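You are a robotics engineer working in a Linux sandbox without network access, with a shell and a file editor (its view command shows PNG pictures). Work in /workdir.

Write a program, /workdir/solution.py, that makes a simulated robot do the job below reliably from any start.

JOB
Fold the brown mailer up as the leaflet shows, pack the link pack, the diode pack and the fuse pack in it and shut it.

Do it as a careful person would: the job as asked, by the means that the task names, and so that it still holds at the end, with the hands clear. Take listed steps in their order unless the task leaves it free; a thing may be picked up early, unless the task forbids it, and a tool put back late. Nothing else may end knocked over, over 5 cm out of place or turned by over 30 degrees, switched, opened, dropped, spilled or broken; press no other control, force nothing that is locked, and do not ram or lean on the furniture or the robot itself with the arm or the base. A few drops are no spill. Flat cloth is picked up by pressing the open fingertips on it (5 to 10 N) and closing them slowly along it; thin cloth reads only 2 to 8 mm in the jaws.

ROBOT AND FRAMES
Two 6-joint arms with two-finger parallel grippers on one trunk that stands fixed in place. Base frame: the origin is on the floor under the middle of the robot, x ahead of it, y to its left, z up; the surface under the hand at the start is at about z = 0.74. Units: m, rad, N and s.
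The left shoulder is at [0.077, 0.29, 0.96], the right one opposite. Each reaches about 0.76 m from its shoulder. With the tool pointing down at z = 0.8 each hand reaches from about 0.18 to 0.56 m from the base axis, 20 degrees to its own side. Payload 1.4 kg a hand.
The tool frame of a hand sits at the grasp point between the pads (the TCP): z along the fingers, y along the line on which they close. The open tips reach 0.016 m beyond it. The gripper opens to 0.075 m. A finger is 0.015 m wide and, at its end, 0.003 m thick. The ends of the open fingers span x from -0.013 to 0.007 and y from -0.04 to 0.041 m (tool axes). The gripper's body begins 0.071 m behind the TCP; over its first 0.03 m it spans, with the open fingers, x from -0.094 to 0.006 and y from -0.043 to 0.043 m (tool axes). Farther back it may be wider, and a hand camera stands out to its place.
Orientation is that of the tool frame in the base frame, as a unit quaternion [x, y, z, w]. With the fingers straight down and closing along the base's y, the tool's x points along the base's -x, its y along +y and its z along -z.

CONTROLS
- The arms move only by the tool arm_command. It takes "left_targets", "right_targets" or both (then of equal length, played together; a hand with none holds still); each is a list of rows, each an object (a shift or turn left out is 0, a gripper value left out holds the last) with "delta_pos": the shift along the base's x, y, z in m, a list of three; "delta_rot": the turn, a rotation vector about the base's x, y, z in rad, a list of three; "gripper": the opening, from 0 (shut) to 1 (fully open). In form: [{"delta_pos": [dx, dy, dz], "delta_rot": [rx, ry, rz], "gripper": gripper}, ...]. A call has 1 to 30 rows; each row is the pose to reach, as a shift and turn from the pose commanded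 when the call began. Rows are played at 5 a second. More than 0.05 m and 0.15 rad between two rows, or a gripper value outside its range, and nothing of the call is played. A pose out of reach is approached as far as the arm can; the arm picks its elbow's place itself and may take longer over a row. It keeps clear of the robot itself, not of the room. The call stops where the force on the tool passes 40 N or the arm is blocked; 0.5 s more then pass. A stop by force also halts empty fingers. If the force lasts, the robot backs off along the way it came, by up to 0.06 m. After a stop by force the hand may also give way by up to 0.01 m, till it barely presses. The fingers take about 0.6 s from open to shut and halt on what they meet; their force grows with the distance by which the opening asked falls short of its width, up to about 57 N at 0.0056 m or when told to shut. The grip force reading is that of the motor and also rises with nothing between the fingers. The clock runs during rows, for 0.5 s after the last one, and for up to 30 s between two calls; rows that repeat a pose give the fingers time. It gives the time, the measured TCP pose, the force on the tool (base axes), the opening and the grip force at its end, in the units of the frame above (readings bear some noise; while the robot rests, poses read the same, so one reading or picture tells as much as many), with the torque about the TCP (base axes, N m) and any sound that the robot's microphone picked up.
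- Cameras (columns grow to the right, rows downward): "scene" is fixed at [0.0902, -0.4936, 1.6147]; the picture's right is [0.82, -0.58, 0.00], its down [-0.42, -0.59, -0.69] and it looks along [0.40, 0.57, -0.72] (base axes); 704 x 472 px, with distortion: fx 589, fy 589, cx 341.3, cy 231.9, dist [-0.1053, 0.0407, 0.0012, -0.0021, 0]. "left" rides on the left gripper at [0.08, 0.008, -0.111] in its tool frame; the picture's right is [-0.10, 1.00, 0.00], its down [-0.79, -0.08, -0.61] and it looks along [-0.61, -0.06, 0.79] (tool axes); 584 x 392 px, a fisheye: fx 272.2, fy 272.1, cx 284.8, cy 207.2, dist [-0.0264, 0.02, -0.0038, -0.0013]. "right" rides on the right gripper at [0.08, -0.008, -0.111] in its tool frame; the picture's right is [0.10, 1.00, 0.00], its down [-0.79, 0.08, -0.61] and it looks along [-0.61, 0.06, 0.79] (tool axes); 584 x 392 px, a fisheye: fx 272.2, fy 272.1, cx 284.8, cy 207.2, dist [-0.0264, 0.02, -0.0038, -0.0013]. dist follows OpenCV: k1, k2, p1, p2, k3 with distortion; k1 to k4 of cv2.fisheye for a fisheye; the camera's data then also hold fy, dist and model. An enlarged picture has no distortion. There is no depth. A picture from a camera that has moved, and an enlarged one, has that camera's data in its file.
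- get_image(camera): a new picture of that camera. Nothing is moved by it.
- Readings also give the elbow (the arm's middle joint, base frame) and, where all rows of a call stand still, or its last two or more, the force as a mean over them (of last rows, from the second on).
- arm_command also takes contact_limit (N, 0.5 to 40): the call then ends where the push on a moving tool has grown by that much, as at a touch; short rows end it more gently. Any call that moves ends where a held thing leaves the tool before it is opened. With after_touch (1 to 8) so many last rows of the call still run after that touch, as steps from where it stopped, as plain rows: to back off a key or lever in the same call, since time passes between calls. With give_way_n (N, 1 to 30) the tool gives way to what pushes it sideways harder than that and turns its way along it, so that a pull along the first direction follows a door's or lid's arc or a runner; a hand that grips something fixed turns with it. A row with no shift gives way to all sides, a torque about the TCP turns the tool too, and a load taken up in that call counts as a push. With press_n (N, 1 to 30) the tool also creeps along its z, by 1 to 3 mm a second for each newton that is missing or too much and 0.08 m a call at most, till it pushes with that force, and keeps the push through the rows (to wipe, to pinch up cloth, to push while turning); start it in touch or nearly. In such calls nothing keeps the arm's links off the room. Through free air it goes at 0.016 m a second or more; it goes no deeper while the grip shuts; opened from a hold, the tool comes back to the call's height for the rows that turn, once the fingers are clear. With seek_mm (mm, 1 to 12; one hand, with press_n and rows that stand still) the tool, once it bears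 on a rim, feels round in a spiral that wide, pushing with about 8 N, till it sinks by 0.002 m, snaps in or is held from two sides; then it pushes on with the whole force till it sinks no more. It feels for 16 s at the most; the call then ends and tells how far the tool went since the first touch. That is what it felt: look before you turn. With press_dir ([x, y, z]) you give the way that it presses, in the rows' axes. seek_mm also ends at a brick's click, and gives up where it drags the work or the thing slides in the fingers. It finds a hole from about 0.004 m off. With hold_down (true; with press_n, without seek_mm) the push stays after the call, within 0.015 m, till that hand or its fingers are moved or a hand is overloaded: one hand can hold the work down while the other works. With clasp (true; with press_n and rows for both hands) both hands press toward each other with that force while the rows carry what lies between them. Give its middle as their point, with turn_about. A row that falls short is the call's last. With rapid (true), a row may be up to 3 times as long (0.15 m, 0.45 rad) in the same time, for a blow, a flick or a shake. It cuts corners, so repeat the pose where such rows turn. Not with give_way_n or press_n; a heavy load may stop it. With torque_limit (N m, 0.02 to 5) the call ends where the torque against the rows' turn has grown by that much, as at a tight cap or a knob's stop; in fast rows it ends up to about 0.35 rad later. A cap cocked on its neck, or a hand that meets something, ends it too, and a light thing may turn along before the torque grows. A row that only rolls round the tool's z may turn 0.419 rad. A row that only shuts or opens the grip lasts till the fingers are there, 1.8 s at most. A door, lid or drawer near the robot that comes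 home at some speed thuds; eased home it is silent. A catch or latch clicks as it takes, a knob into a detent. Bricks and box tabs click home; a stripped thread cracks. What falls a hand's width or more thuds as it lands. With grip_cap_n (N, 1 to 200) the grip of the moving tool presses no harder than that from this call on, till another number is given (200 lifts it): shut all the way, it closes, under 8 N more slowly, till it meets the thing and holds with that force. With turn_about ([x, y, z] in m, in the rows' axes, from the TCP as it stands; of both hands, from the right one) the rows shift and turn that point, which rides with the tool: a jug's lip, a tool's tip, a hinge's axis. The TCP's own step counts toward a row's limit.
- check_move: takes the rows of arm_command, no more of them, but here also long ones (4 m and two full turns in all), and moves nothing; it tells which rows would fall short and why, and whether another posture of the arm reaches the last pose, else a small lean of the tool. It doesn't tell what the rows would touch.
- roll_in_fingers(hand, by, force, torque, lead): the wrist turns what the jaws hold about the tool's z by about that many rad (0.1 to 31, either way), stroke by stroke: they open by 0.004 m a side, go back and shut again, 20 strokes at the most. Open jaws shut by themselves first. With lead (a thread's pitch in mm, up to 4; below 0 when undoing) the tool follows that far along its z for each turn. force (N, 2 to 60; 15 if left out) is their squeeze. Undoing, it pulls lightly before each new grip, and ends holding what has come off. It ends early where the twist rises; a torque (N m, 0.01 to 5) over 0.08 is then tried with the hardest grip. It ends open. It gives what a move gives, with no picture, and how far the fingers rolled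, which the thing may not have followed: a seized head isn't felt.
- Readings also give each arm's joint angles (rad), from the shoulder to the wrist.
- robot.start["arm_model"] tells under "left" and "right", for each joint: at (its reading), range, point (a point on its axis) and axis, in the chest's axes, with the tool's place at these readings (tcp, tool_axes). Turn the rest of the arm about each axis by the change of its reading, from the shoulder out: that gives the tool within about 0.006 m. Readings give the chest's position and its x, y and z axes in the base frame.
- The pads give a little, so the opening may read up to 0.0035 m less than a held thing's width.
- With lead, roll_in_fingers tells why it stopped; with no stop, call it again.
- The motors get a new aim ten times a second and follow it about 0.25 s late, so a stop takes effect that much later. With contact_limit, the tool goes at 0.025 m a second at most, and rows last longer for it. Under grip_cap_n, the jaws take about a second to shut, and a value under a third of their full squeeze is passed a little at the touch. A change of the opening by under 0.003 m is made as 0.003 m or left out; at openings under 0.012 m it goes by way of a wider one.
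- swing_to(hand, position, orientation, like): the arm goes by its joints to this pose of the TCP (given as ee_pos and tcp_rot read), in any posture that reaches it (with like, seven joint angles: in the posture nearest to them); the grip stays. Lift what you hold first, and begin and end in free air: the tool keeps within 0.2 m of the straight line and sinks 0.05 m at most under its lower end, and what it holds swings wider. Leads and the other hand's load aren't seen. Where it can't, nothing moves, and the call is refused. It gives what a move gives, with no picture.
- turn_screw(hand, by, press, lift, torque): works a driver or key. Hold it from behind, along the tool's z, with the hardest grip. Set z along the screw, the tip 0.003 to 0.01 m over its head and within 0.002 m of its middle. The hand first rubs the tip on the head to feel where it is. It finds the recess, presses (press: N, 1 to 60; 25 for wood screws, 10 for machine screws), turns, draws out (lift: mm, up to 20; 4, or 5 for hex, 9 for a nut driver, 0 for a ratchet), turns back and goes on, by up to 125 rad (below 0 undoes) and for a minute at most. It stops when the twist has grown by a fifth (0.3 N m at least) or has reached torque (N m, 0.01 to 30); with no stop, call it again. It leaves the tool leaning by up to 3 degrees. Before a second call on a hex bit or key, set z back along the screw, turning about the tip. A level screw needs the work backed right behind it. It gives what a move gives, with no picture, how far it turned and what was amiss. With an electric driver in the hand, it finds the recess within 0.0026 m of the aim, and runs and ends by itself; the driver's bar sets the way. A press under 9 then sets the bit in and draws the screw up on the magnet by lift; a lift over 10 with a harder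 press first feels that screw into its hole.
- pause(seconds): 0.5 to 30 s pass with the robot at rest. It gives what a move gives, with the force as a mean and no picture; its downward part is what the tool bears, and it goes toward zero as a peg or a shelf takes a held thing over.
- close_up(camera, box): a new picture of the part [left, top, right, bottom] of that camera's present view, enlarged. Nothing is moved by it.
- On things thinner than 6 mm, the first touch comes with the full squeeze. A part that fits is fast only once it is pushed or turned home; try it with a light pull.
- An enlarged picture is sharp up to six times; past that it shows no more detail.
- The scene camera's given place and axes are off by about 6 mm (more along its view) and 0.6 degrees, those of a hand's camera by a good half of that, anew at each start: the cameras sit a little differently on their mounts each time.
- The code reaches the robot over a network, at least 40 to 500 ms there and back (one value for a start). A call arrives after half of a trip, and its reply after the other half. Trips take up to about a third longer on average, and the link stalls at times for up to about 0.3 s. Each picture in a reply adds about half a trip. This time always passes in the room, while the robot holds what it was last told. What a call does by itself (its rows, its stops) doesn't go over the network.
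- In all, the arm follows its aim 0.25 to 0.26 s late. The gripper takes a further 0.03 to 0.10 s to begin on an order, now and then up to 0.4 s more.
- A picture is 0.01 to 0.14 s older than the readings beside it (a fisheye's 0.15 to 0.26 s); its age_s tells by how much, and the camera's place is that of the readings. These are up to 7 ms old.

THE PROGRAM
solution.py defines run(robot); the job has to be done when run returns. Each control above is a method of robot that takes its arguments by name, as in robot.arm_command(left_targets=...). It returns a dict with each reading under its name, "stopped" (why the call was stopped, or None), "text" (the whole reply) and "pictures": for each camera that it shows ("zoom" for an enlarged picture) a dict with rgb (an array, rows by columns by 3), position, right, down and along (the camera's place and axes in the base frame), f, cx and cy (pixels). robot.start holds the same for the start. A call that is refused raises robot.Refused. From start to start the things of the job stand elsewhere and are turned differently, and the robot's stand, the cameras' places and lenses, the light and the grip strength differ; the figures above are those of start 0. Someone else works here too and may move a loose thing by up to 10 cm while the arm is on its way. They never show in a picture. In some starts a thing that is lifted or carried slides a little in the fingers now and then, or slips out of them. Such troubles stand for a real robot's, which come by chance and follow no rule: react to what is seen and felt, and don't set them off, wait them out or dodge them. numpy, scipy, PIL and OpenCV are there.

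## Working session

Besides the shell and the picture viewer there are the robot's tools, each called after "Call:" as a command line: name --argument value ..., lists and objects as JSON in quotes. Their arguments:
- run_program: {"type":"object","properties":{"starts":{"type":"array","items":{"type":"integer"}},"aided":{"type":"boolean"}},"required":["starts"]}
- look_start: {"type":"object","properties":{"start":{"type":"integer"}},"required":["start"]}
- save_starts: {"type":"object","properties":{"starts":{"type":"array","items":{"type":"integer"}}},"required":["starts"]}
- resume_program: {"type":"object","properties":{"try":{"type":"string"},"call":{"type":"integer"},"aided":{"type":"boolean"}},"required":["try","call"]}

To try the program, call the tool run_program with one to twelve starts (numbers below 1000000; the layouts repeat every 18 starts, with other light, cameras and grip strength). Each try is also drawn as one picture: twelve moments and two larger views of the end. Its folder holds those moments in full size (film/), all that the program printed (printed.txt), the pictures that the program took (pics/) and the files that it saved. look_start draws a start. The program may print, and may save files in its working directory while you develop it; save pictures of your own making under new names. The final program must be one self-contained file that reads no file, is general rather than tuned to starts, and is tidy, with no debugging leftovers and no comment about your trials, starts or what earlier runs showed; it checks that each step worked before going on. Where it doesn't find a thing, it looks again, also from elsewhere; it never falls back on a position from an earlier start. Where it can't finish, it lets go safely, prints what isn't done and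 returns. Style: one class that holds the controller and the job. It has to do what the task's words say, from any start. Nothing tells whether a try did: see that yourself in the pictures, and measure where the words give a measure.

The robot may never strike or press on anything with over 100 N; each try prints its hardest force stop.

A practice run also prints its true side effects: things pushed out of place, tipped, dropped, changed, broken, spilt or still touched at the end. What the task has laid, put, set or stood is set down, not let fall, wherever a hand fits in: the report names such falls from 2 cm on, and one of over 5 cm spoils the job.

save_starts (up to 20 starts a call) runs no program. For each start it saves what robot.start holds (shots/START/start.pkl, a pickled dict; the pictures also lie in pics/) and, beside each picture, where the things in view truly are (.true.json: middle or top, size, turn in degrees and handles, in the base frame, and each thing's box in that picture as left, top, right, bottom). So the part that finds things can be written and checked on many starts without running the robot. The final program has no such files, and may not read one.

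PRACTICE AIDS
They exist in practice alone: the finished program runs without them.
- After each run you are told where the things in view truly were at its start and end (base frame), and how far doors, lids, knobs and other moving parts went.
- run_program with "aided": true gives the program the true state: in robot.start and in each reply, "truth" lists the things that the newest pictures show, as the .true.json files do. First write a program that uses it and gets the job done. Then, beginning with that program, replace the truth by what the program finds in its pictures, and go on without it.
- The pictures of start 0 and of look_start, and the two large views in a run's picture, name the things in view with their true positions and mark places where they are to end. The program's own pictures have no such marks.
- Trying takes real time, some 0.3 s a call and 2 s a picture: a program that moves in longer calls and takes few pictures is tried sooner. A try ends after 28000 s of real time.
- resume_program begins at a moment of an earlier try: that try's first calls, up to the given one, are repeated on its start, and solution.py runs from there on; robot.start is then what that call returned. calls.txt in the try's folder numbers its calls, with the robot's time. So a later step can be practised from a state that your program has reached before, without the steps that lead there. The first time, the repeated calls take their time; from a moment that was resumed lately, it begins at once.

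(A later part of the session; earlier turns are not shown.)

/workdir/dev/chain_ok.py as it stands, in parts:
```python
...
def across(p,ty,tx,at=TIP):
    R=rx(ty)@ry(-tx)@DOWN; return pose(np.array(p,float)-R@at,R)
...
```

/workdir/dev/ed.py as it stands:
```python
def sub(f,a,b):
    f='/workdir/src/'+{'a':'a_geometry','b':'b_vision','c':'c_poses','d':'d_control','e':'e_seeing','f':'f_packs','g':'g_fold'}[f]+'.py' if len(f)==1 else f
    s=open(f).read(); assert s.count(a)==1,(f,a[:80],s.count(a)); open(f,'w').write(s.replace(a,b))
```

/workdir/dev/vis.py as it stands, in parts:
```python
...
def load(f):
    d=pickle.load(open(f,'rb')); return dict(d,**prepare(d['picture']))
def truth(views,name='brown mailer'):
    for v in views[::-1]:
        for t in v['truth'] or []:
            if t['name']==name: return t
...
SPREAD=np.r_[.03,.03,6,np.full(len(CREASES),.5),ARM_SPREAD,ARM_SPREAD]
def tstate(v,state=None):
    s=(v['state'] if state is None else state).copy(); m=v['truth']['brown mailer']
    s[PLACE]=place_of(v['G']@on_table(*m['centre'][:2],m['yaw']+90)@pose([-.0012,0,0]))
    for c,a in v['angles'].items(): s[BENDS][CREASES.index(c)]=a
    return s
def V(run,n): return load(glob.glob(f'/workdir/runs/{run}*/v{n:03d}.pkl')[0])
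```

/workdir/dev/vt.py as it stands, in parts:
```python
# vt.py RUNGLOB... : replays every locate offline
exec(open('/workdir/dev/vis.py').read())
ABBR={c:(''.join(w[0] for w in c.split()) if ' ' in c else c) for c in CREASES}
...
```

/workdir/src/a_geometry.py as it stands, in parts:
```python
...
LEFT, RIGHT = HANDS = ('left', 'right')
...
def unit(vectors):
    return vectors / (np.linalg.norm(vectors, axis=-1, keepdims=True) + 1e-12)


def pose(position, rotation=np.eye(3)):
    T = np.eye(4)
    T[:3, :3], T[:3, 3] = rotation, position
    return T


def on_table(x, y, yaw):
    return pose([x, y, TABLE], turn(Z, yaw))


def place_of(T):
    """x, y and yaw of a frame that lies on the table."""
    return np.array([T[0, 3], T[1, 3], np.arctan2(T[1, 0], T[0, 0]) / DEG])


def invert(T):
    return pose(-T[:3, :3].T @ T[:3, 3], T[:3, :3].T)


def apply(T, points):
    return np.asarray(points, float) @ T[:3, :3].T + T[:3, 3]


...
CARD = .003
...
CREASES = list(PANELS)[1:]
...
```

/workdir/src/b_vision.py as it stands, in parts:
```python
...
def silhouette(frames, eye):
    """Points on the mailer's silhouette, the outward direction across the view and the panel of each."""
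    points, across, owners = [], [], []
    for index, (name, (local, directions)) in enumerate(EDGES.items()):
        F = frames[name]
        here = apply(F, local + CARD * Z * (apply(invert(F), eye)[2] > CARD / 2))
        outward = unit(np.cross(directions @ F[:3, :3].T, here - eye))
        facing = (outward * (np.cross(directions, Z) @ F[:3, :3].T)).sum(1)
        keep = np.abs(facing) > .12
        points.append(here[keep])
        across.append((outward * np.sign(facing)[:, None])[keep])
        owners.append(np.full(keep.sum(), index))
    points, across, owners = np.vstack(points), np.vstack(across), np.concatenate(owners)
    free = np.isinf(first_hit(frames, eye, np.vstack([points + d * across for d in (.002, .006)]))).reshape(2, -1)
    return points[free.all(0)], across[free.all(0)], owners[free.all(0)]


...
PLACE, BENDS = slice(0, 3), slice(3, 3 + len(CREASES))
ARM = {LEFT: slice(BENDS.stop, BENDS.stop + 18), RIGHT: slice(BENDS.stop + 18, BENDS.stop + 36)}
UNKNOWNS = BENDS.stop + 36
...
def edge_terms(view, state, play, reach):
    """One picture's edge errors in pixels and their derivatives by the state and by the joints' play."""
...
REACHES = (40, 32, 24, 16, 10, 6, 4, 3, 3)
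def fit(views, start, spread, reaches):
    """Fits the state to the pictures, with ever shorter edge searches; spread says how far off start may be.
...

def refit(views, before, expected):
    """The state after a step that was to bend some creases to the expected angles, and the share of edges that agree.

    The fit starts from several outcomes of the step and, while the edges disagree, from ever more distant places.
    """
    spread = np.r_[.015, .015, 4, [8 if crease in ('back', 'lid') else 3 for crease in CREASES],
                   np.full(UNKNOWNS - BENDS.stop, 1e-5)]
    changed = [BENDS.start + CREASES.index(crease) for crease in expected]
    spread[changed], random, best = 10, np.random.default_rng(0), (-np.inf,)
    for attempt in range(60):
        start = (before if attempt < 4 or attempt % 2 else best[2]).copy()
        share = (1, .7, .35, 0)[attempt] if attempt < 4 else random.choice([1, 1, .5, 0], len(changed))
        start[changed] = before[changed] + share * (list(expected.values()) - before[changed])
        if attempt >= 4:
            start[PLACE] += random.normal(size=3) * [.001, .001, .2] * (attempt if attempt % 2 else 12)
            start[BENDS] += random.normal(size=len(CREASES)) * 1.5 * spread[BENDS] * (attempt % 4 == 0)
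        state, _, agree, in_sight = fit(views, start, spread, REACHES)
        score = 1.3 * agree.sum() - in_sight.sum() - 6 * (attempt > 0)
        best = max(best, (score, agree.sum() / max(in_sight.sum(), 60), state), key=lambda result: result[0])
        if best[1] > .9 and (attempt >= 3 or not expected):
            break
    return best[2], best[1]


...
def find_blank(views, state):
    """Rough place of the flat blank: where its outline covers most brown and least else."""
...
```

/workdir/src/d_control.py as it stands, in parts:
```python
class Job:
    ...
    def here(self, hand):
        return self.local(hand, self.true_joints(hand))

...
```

View /workdir/pics/m1.png

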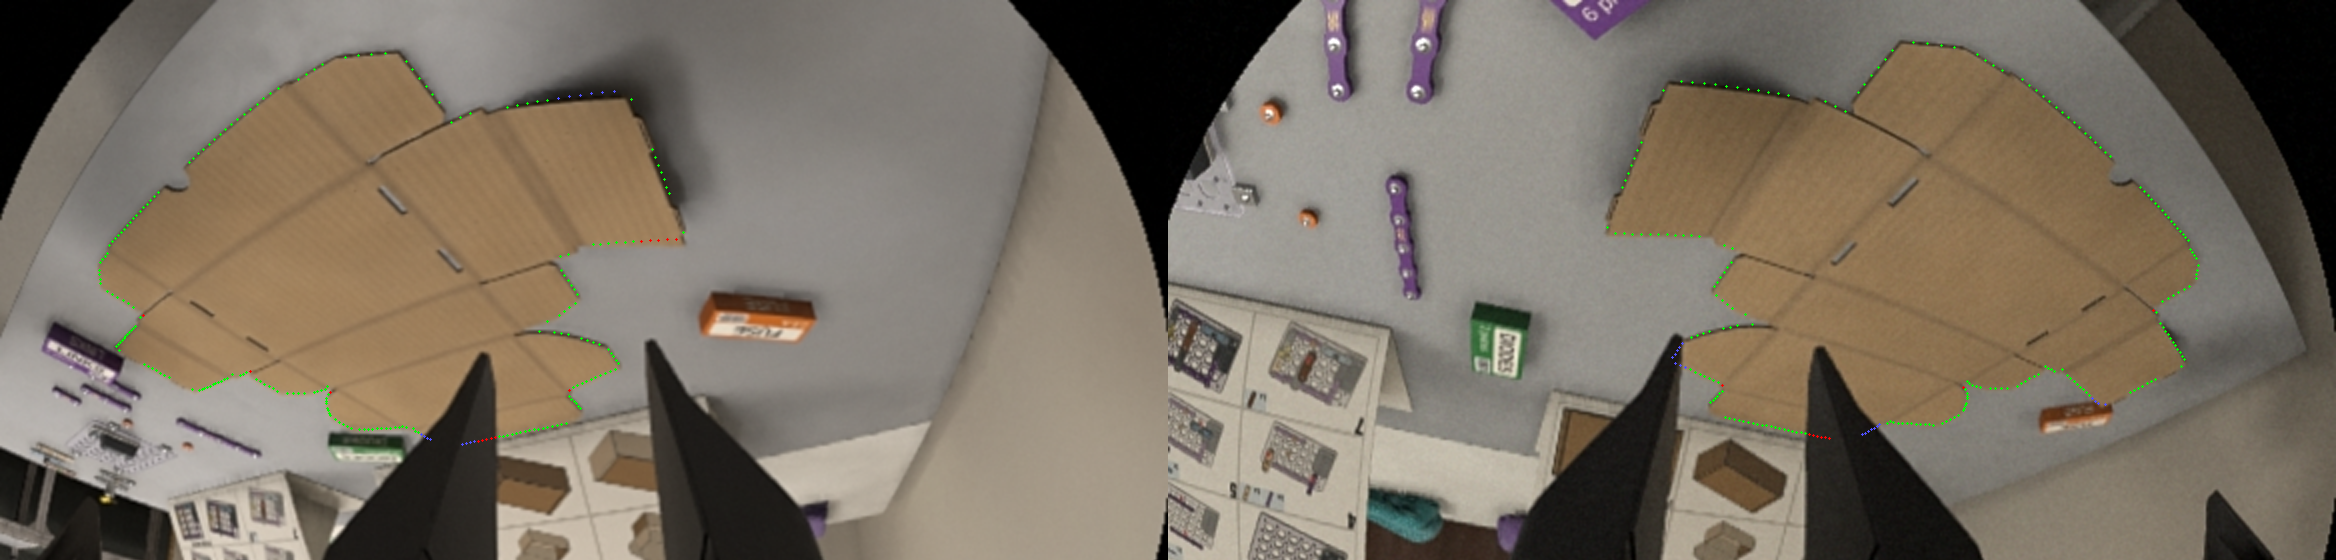

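```bash
cd /workdir; cat > /tmp/e.py <<'E'
exec(open('/workdir/dev/ed.py').read())
sub('b','''        here = apply(F, local + CARD * Z * (apply(invert(F), eye)[2] > CARD / 2))
        outward = unit(np.cross(directions @ F[:3, :3].T, here - eye))
        facing = (outward * (np.cross(directions, Z) @ F[:3, :3].T)).sum(1)
        keep = np.abs(facing) > .12
        points.append(here[keep])
        across.append((outward * np.sign(facing)[:, None])[keep])
''','''        here = apply(F, local + CARD / 2 * Z)
        outward = unit(np.cross(directions @ F[:3, :3].T, here - eye))
        facing = (outward * (np.cross(directions, Z) @ F[:3, :3].T)).sum(1)
        keep, outward = np.abs(facing) > .12, outward * np.sign(facing)[:, None]
        points.append((here + np.outer(np.sign(outward @ F[:3, 2]), CARD / 2 * F[:3, 2]))[keep])
        across.append(outward[keep])
''')
E
cat > /tmp/sv.py <<'E'
exec(open('/workdir/dev/vis.py').read())
ABBR={c:(''.join(w[0] for w in c.split()) if ' ' in c else c) for c in CREASES}
for run in ('064_start3','064_start0','064_start12','064_start5'):
    vs=[V(run,n) for n in range(1,15)]; st=np.zeros(UNKNOWNS); st[PLACE]=find_blank(vs,st); s,sd,ag,ins=fit(vs,st,SPREAD,REACHES)
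    o=np.concatenate([(lambda t:t[0][t[3]&t[4]&(abs(t[0])<2)])(edge_terms(v,s,0,3)) for v in vs])
    m=vs[-1]['truth']['brown mailer']; raw=on_table(*m['centre'][:2],m['yaw']+90)@pose([-.0012,0,0]); G=on_table(*s[PLACE])@invert(raw)
    print(run,np.round(s[PLACE]-place_of(raw),4),f'agree {ag.sum()/ins.sum():.3f} mean {o.mean():.2f} sd {o.std():.2f}', 'z',np.round(s[ARM[LEFT]][14]*1e3,1),np.round(s[ARM[RIGHT]][14]*1e3,1),np.round(s[ARM[LEFT]][6:9]*1e3,1))
    for f in sorted(glob.glob(f'/workdir/runs/{run}/loc*.pkl')):
        L=pickle.load(open(f,'rb')); views=[V(run,n) for n in L['views']]; b=L['before'].copy(); b[BENDS.stop:]=s[BENDS.stop:]
        r,a=refit(views,b,L['expected']); views[-1]['G']=G; t=tstate(views[-1],b); e=place_of(invert(on_table(*r[PLACE]))@on_table(*t[PLACE])); fresh={**views[0]['fresh'],**views[-1]['fresh']}
        print('   ',f[-7:-4],views[0]['hand'][0]*len(views),np.round(e*[1e3,1e3,1],1),f'{a:.2f}',' '.join(f'{ABBR[c]}={x:.0f}/{r[BENDS][CREASES.index(c)]:.0f}' for c,x in fresh.items() if abs(x-r[BENDS][CREASES.index(c)])>2.5))
E
python3 /tmp/sv.py > /tmp/o1; python3 /tmp/e.py;  python3 /tmp/sv.py > /tmp/o2; paste /tmp/o1 /tmp/o2 | awk -F'\t' '{printf "%-100s %s\n",$1,$2}' | cut -c1-210
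```

```text
064_start3 [0.0059 0.0003 0.2181] agree 0.942 mean 0.00 sd 0.75 z 0.2 1.2 [ 2.7  2.5 -2. ]           064_start3 [0.0062 0.0002 0.237 ] agree 0.939 mean -0.10 sd 0.75 z 0.0 0.5 [ 2.6  2.  -2.9]
    017 ll [-1.8  0.2 -0. ] 1.00                                                                         017 ll [-1.2  0.   0.1] 1.00 
    019 ll [ 0.8 -0.3  0.7] 0.99                                                                         019 ll [ 0.3 -0.3  0.7] 0.99 
    021 l [ 0.5 -0.8  0.7] 0.96 li=21/18                                                                 021 l [-0.3  0.1  0.8] 0.98 li=21/18
    022 r [2.5 1.4 0.4] 0.96                                                                             022 r [1.5 0.2 0.3] 0.97 
    023 r [ 2.9  2.3 -0.1] 0.97                                                                          023 r [ 1.4  0.9 -0.2] 0.98 
    024 ll [ 1.5 -0.   0.6] 0.98                                                                         024 ll [ 0.3 -0.2  0.7] 0.99 
    026 l [ 2.  -0.9  0.2] 0.99 rfe=-13/-9                                                               026 l [ 0.8 -0.7  0.2] 0.99 back=78/80 lid=10/6 rfe=-13/-10 rw=6/2
    027 r [1.5 1.5 0.2] 0.96 lfe=-13/-10 rfe=-13/-10 rw=7/4                                              027 r [0.  0.6 0.2] 0.95 lid=13/10 rw=7/4
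    028 r [ 3.3  1.8 -0.1] 0.97 lid=8/12 lfe=-13/-10 rw=7/4                                              028 r [ 1.8  0.9 -0. ] 0.96 lid=8/11 lw=-1/-4 rw=7/4
    029 r [ 1.6  1.4 -0.3] 0.97 lid=6/10 lfe=-13/-10 lw=1/-2 rw=7/5                                      029 r [ 0.5  0.3 -0.4] 0.98 lid=6/10 lw=1/-3 rw=7/4
    030 r [2.7 1.5 0.1] 0.98 lfe=-13/-10 lw=1/-2 rw=7/5                                                  030 r [1.6 0.7 0. ] 0.98 lw=1/-2 rw=7/5
    031 r [ 4.2  1.8 -0.1] 0.92 lw=1/-2 rfe=89/85                                                        031 r [ 3.1  0.7 -0.3] 0.93 lid=8/11 lw=1/-3 rfe=89/85 rw=7/5
064_start0 [-0.0031 -0.0019 -0.0919] agree 0.957 mean -0.03 sd 0.69 z -0.1 0.5 [-2.7 -0.8  2. ]      064_start0 [-0.0011 -0.002  -0.0875] agree 0.956 mean -0.17 sd 0.73 z -2.9 -1.9 [-3.  -1.   0.9]
    017 ll [-1.1 -0.2 -0. ] 0.99                                                                         017 ll [-0.5 -0.1 -0. ] 0.98 
    019 ll [0.6 0.4 0.2] 0.95                                                                            019 ll [0.7 0.3 0.2] 0.94 
    021 l [ 1.9 -1.3  0.7] 0.98 lfe=0/3                                                                  021 l [ 2.5 -1.5  0.8] 0.98 lfe=0/4 li=0/3
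    022 l [ 1.4 -0.5  0.8] 0.97 lfe=0/3 lt=0/-3 li=0/4                                                   022 l [ 2.  -0.8  0.9] 0.97 lfe=0/4 lt=0/-3 li=0/5
064_start12 [ 0.0044 -0.0012 -0.194 ] agree 0.939 mean -0.06 sd 0.65 z -0.4 1.5 [ 1.   2.1 -4. ]     064_start12 [ 0.0059 -0.0009 -0.1876] agree 0.937 mean -0.16 sd 0.71 z -1.8 -0.8 [ 0.5  2.1 -4.9]
    019 ll [-1.4 -0.5 -0.1] 0.98                                                                         019 ll [-1.  -0.4 -0.1] 0.99 
    021 ll [ 0.4  0.1 -0.1] 0.99                                                                         021 ll [ 0.   0.4 -0.1] 1.00 
    023 l [0.5 0.7 0. ] 0.95 li=21/16                                                                    023 l [0.1 1.7 0.1] 0.97 li=21/16
    024 r [ 1.6  1.8 -0.4] 0.97                                                                          024 r [ 1.2  0.7 -0.5] 0.98 
    025 r [ 1.3  2.2 -0. ] 0.97                                                                          025 r [ 0.3  0.8 -0.1] 0.98 
    026 ll [-0.4  0.5 -0.4] 0.97                                                                         026 ll [-1.   0.2 -0.4] 0.99 
    028 l [ 1.2 -0.1 -0.3] 0.99 rw=7/4                                                                   028 l [ 0.8  0.7 -0.5] 0.99 back=75/78 lid=12/8 rw=7/2
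064_start5 [ 0.0069 -0.0069 -0.707 ] agree 0.925 mean -0.05 sd 0.69 z 0.1 -0.5 [-2.6 -0.1  2.6]      064_start5 [ 0.0067 -0.0056 -0.7753] agree 0.922 mean -0.13 sd 0.74 z 0.4 -2.0 [-2.8 -0.2  2. ]
    017 ll [-0.6 -1.3  0. ] 1.00                                                                         017 ll [-0.2 -0.8  0. ] 0.99 
    019 ll [-0.6 -1.8 -0.4] 1.00                                                                         019 ll [-1.1 -1.3 -0.4] 1.00 
    021 ll [-2.3 -1.5 -0.4] 0.98                                                                         021 ll [-1.7 -2.5 -0.2] 0.96 
    023 ll [ 0.1 -0.7 -0.4] 0.99                                                                         023 ll [-0.6  0.  -0.4] 1.00 
    025 l [-0.3 -1.4 -0.5] 0.97 li=-0/3                                                                  025 l [-1.3  0.2 -0.4] 0.98 lt=1/-2 li=-0/3
    026 l [-0.5 -1.9 -0.4] 0.97 lt=1/-3 li=0/4                                                           026 l [-1.5 -0.4 -0.4] 0.99 lt=1/-3 li=0/5
```

```bash
cd /workdir; for t in .20 .17; do sed -i "s/brown=tint\[0\] - [.0-9]*,/brown=tint[0] - $t,/" src/b_vision.py; python3 /tmp/sv.py > /tmp/o$t; done;  paste /tmp/o.20 /tmp/o.17 | awk -F'\t' '{printf "%-100s %s\n",$1,$2}' | cut -c1-210
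```

```text
064_start3 [0.0059 0.0002 0.2439] agree 0.940 mean -0.06 sd 0.72 z 0.0 0.5 [ 2.6  2.1 -2.5]          064_start3 [0.0056 0.0003 0.2535] agree 0.937 mean -0.02 sd 0.70 z 0.1 0.6 [ 2.5  2.2 -2.2]
    017 ll [-1.5  0.1  0. ] 1.00                                                                         017 ll [-1.7  0.2  0. ] 1.00 
    019 ll [ 0.5 -0.3  0.7] 1.00                                                                         019 ll [ 0.7 -0.2  0.7] 1.00 
    021 l [ 0.  -0.2  0.8] 0.98 li=21/19                                                                 021 l [ 0.3 -0.5  0.7] 0.97 
    022 r [1.7 0.5 0.3] 0.97                                                                             022 r [2.  0.7 0.3] 0.97 
    023 r [ 1.7  1.2 -0.2] 0.98                                                                          023 r [ 2.   1.4 -0.2] 0.98 
    024 ll [ 0.6 -0.2  0.7] 0.99                                                                         024 ll [ 0.8 -0.2  0.6] 0.99 
    026 l [ 0.8 -0.7  0.2] 0.99 lid=10/6 rfe=-13/-10 rw=6/3                                              026 l [ 0.8 -0.7  0.1] 0.99 lid=10/7 rfe=-13/-10 rw=6/3
    027 r [0.2 0.6 0.2] 0.94 rw=7/4                                                                      027 r [0.5 0.7 0.2] 0.93 rw=7/4
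    028 r [ 2.1  0.9 -0.1] 0.96 rw=7/4                                                                   028 r [ 2.3  1.  -0. ] 0.97 lid=8/11 rw=7/4
    029 r [ 0.6  0.4 -0.4] 0.97 lid=6/10 lw=1/-2 rw=7/4                                                  029 r [ 0.8  0.4 -0.4] 0.96 lid=6/11 lw=1/-2 rw=7/4
    030 r [1.7 0.7 0. ] 0.98 lw=1/-2 rw=7/5                                                              030 r [1.9 0.8 0. ] 0.97 lid=8/11 rw=7/5
    031 r [ 3.2  0.8 -0.2] 0.92 lw=1/-2 rfe=89/85                                                        031 r [ 3.2  0.9 -0.2] 0.91 lid=8/11 lw=1/-2 rfe=89/85
064_start0 [-0.0017 -0.002  -0.0943] agree 0.957 mean -0.12 sd 0.70 z -2.6 -1.7 [-2.9 -0.9  1.2]     064_start0 [-0.0022 -0.002  -0.0993] agree 0.959 mean -0.07 sd 0.69 z -2.2 -1.4 [-3.  -0.8  1.6]
    017 ll [-0.7 -0.1 -0. ] 0.99                                                                         017 ll [-0.8 -0.1 -0. ] 0.99 
    019 ll [0.6 0.2 0.2] 0.93                                                                            019 ll [0.6 0.2 0.2] 0.92 
    021 l [ 2.4 -1.6  0.8] 0.97 lfe=0/4 li=0/3                                                           021 l [ 2.4 -1.6  0.7] 0.96 lfe=0/4 li=0/3
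    022 l [ 2.  -0.8  0.9] 0.97 lfe=0/4 lt=0/-3 li=0/5                                                   022 l [ 2.  -0.9  0.8] 0.95 lfe=0/4 lt=0/-3 li=0/5
064_start12 [ 0.0055 -0.0009 -0.1777] agree 0.940 mean -0.12 sd 0.68 z -1.6 -0.4 [ 0.5  2.2 -4.6]    064_start12 [ 0.005  -0.001  -0.1693] agree 0.930 mean -0.06 sd 0.66 z -1.3 0.1 [ 0.5  2.2 -4.2]
    019 ll [-1.  -0.5 -0.1] 0.99                                                                         019 ll [-1.  -0.6 -0.1] 0.99 
    021 ll [ 0.2  0.3 -0.1] 1.00                                                                         021 ll [ 0.3  0.2 -0.1] 1.00 
    023 l [0.4 1.2 0.1] 0.98 li=21/17                                                                    023 l [0.6 0.8 0.1] 0.98 li=21/18
    024 r [ 1.4  0.9 -0.5] 0.98                                                                          024 r [ 1.7  1.2 -0.5] 0.97 
    025 r [ 0.5  1.  -0.1] 0.97                                                                          025 r [ 0.7  1.2 -0.1] 0.97 
    026 ll [-0.9  0.2 -0.4] 0.99                                                                         026 ll [-0.8  0.1 -0.4] 0.99 
    028 l [ 0.7  0.6 -0.5] 0.99 lid=12/9 rw=7/3                                                          028 l [ 0.6  0.5 -0.5] 0.98 lid=12/9 rw=7/3
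064_start5 [ 0.0066 -0.0059 -0.7615] agree 0.926 mean -0.10 sd 0.71 z 0.2 -1.9 [-2.7 -0.1  2.3]      064_start5 [ 0.0065 -0.0063 -0.7491] agree 0.925 mean -0.06 sd 0.67 z -0.1 -1.7 [-2.6  0.   2.7]
    017 ll [-0.3 -1.   0. ] 1.00                                                                         017 ll [-0.5 -1.2  0. ] 0.99 
    019 ll [-1.  -1.5 -0.4] 1.00                                                                         019 ll [-0.8 -1.6 -0.4] 1.00 
    021 ll [-1.9 -2.5 -0.3] 0.99                                                                         021 ll [-2.2 -2.4 -0.3] 1.00 
    023 ll [-0.4 -0.2 -0.4] 1.00                                                                         023 ll [-0.2 -0.3 -0.4] 1.00 
    025 l [-1.  -0.6 -0.4] 0.98 lt=1/-2 li=-0/3                                                          025 l [-0.6 -1.2 -0.4] 0.98 lt=1/-2 li=-0/3
    026 l [-1.2 -1.1 -0.4] 0.99 lt=1/-3 li=0/4                                                           026 l [-0.8 -1.7 -0.3] 0.99 lt=1/-3 li=0/4
```

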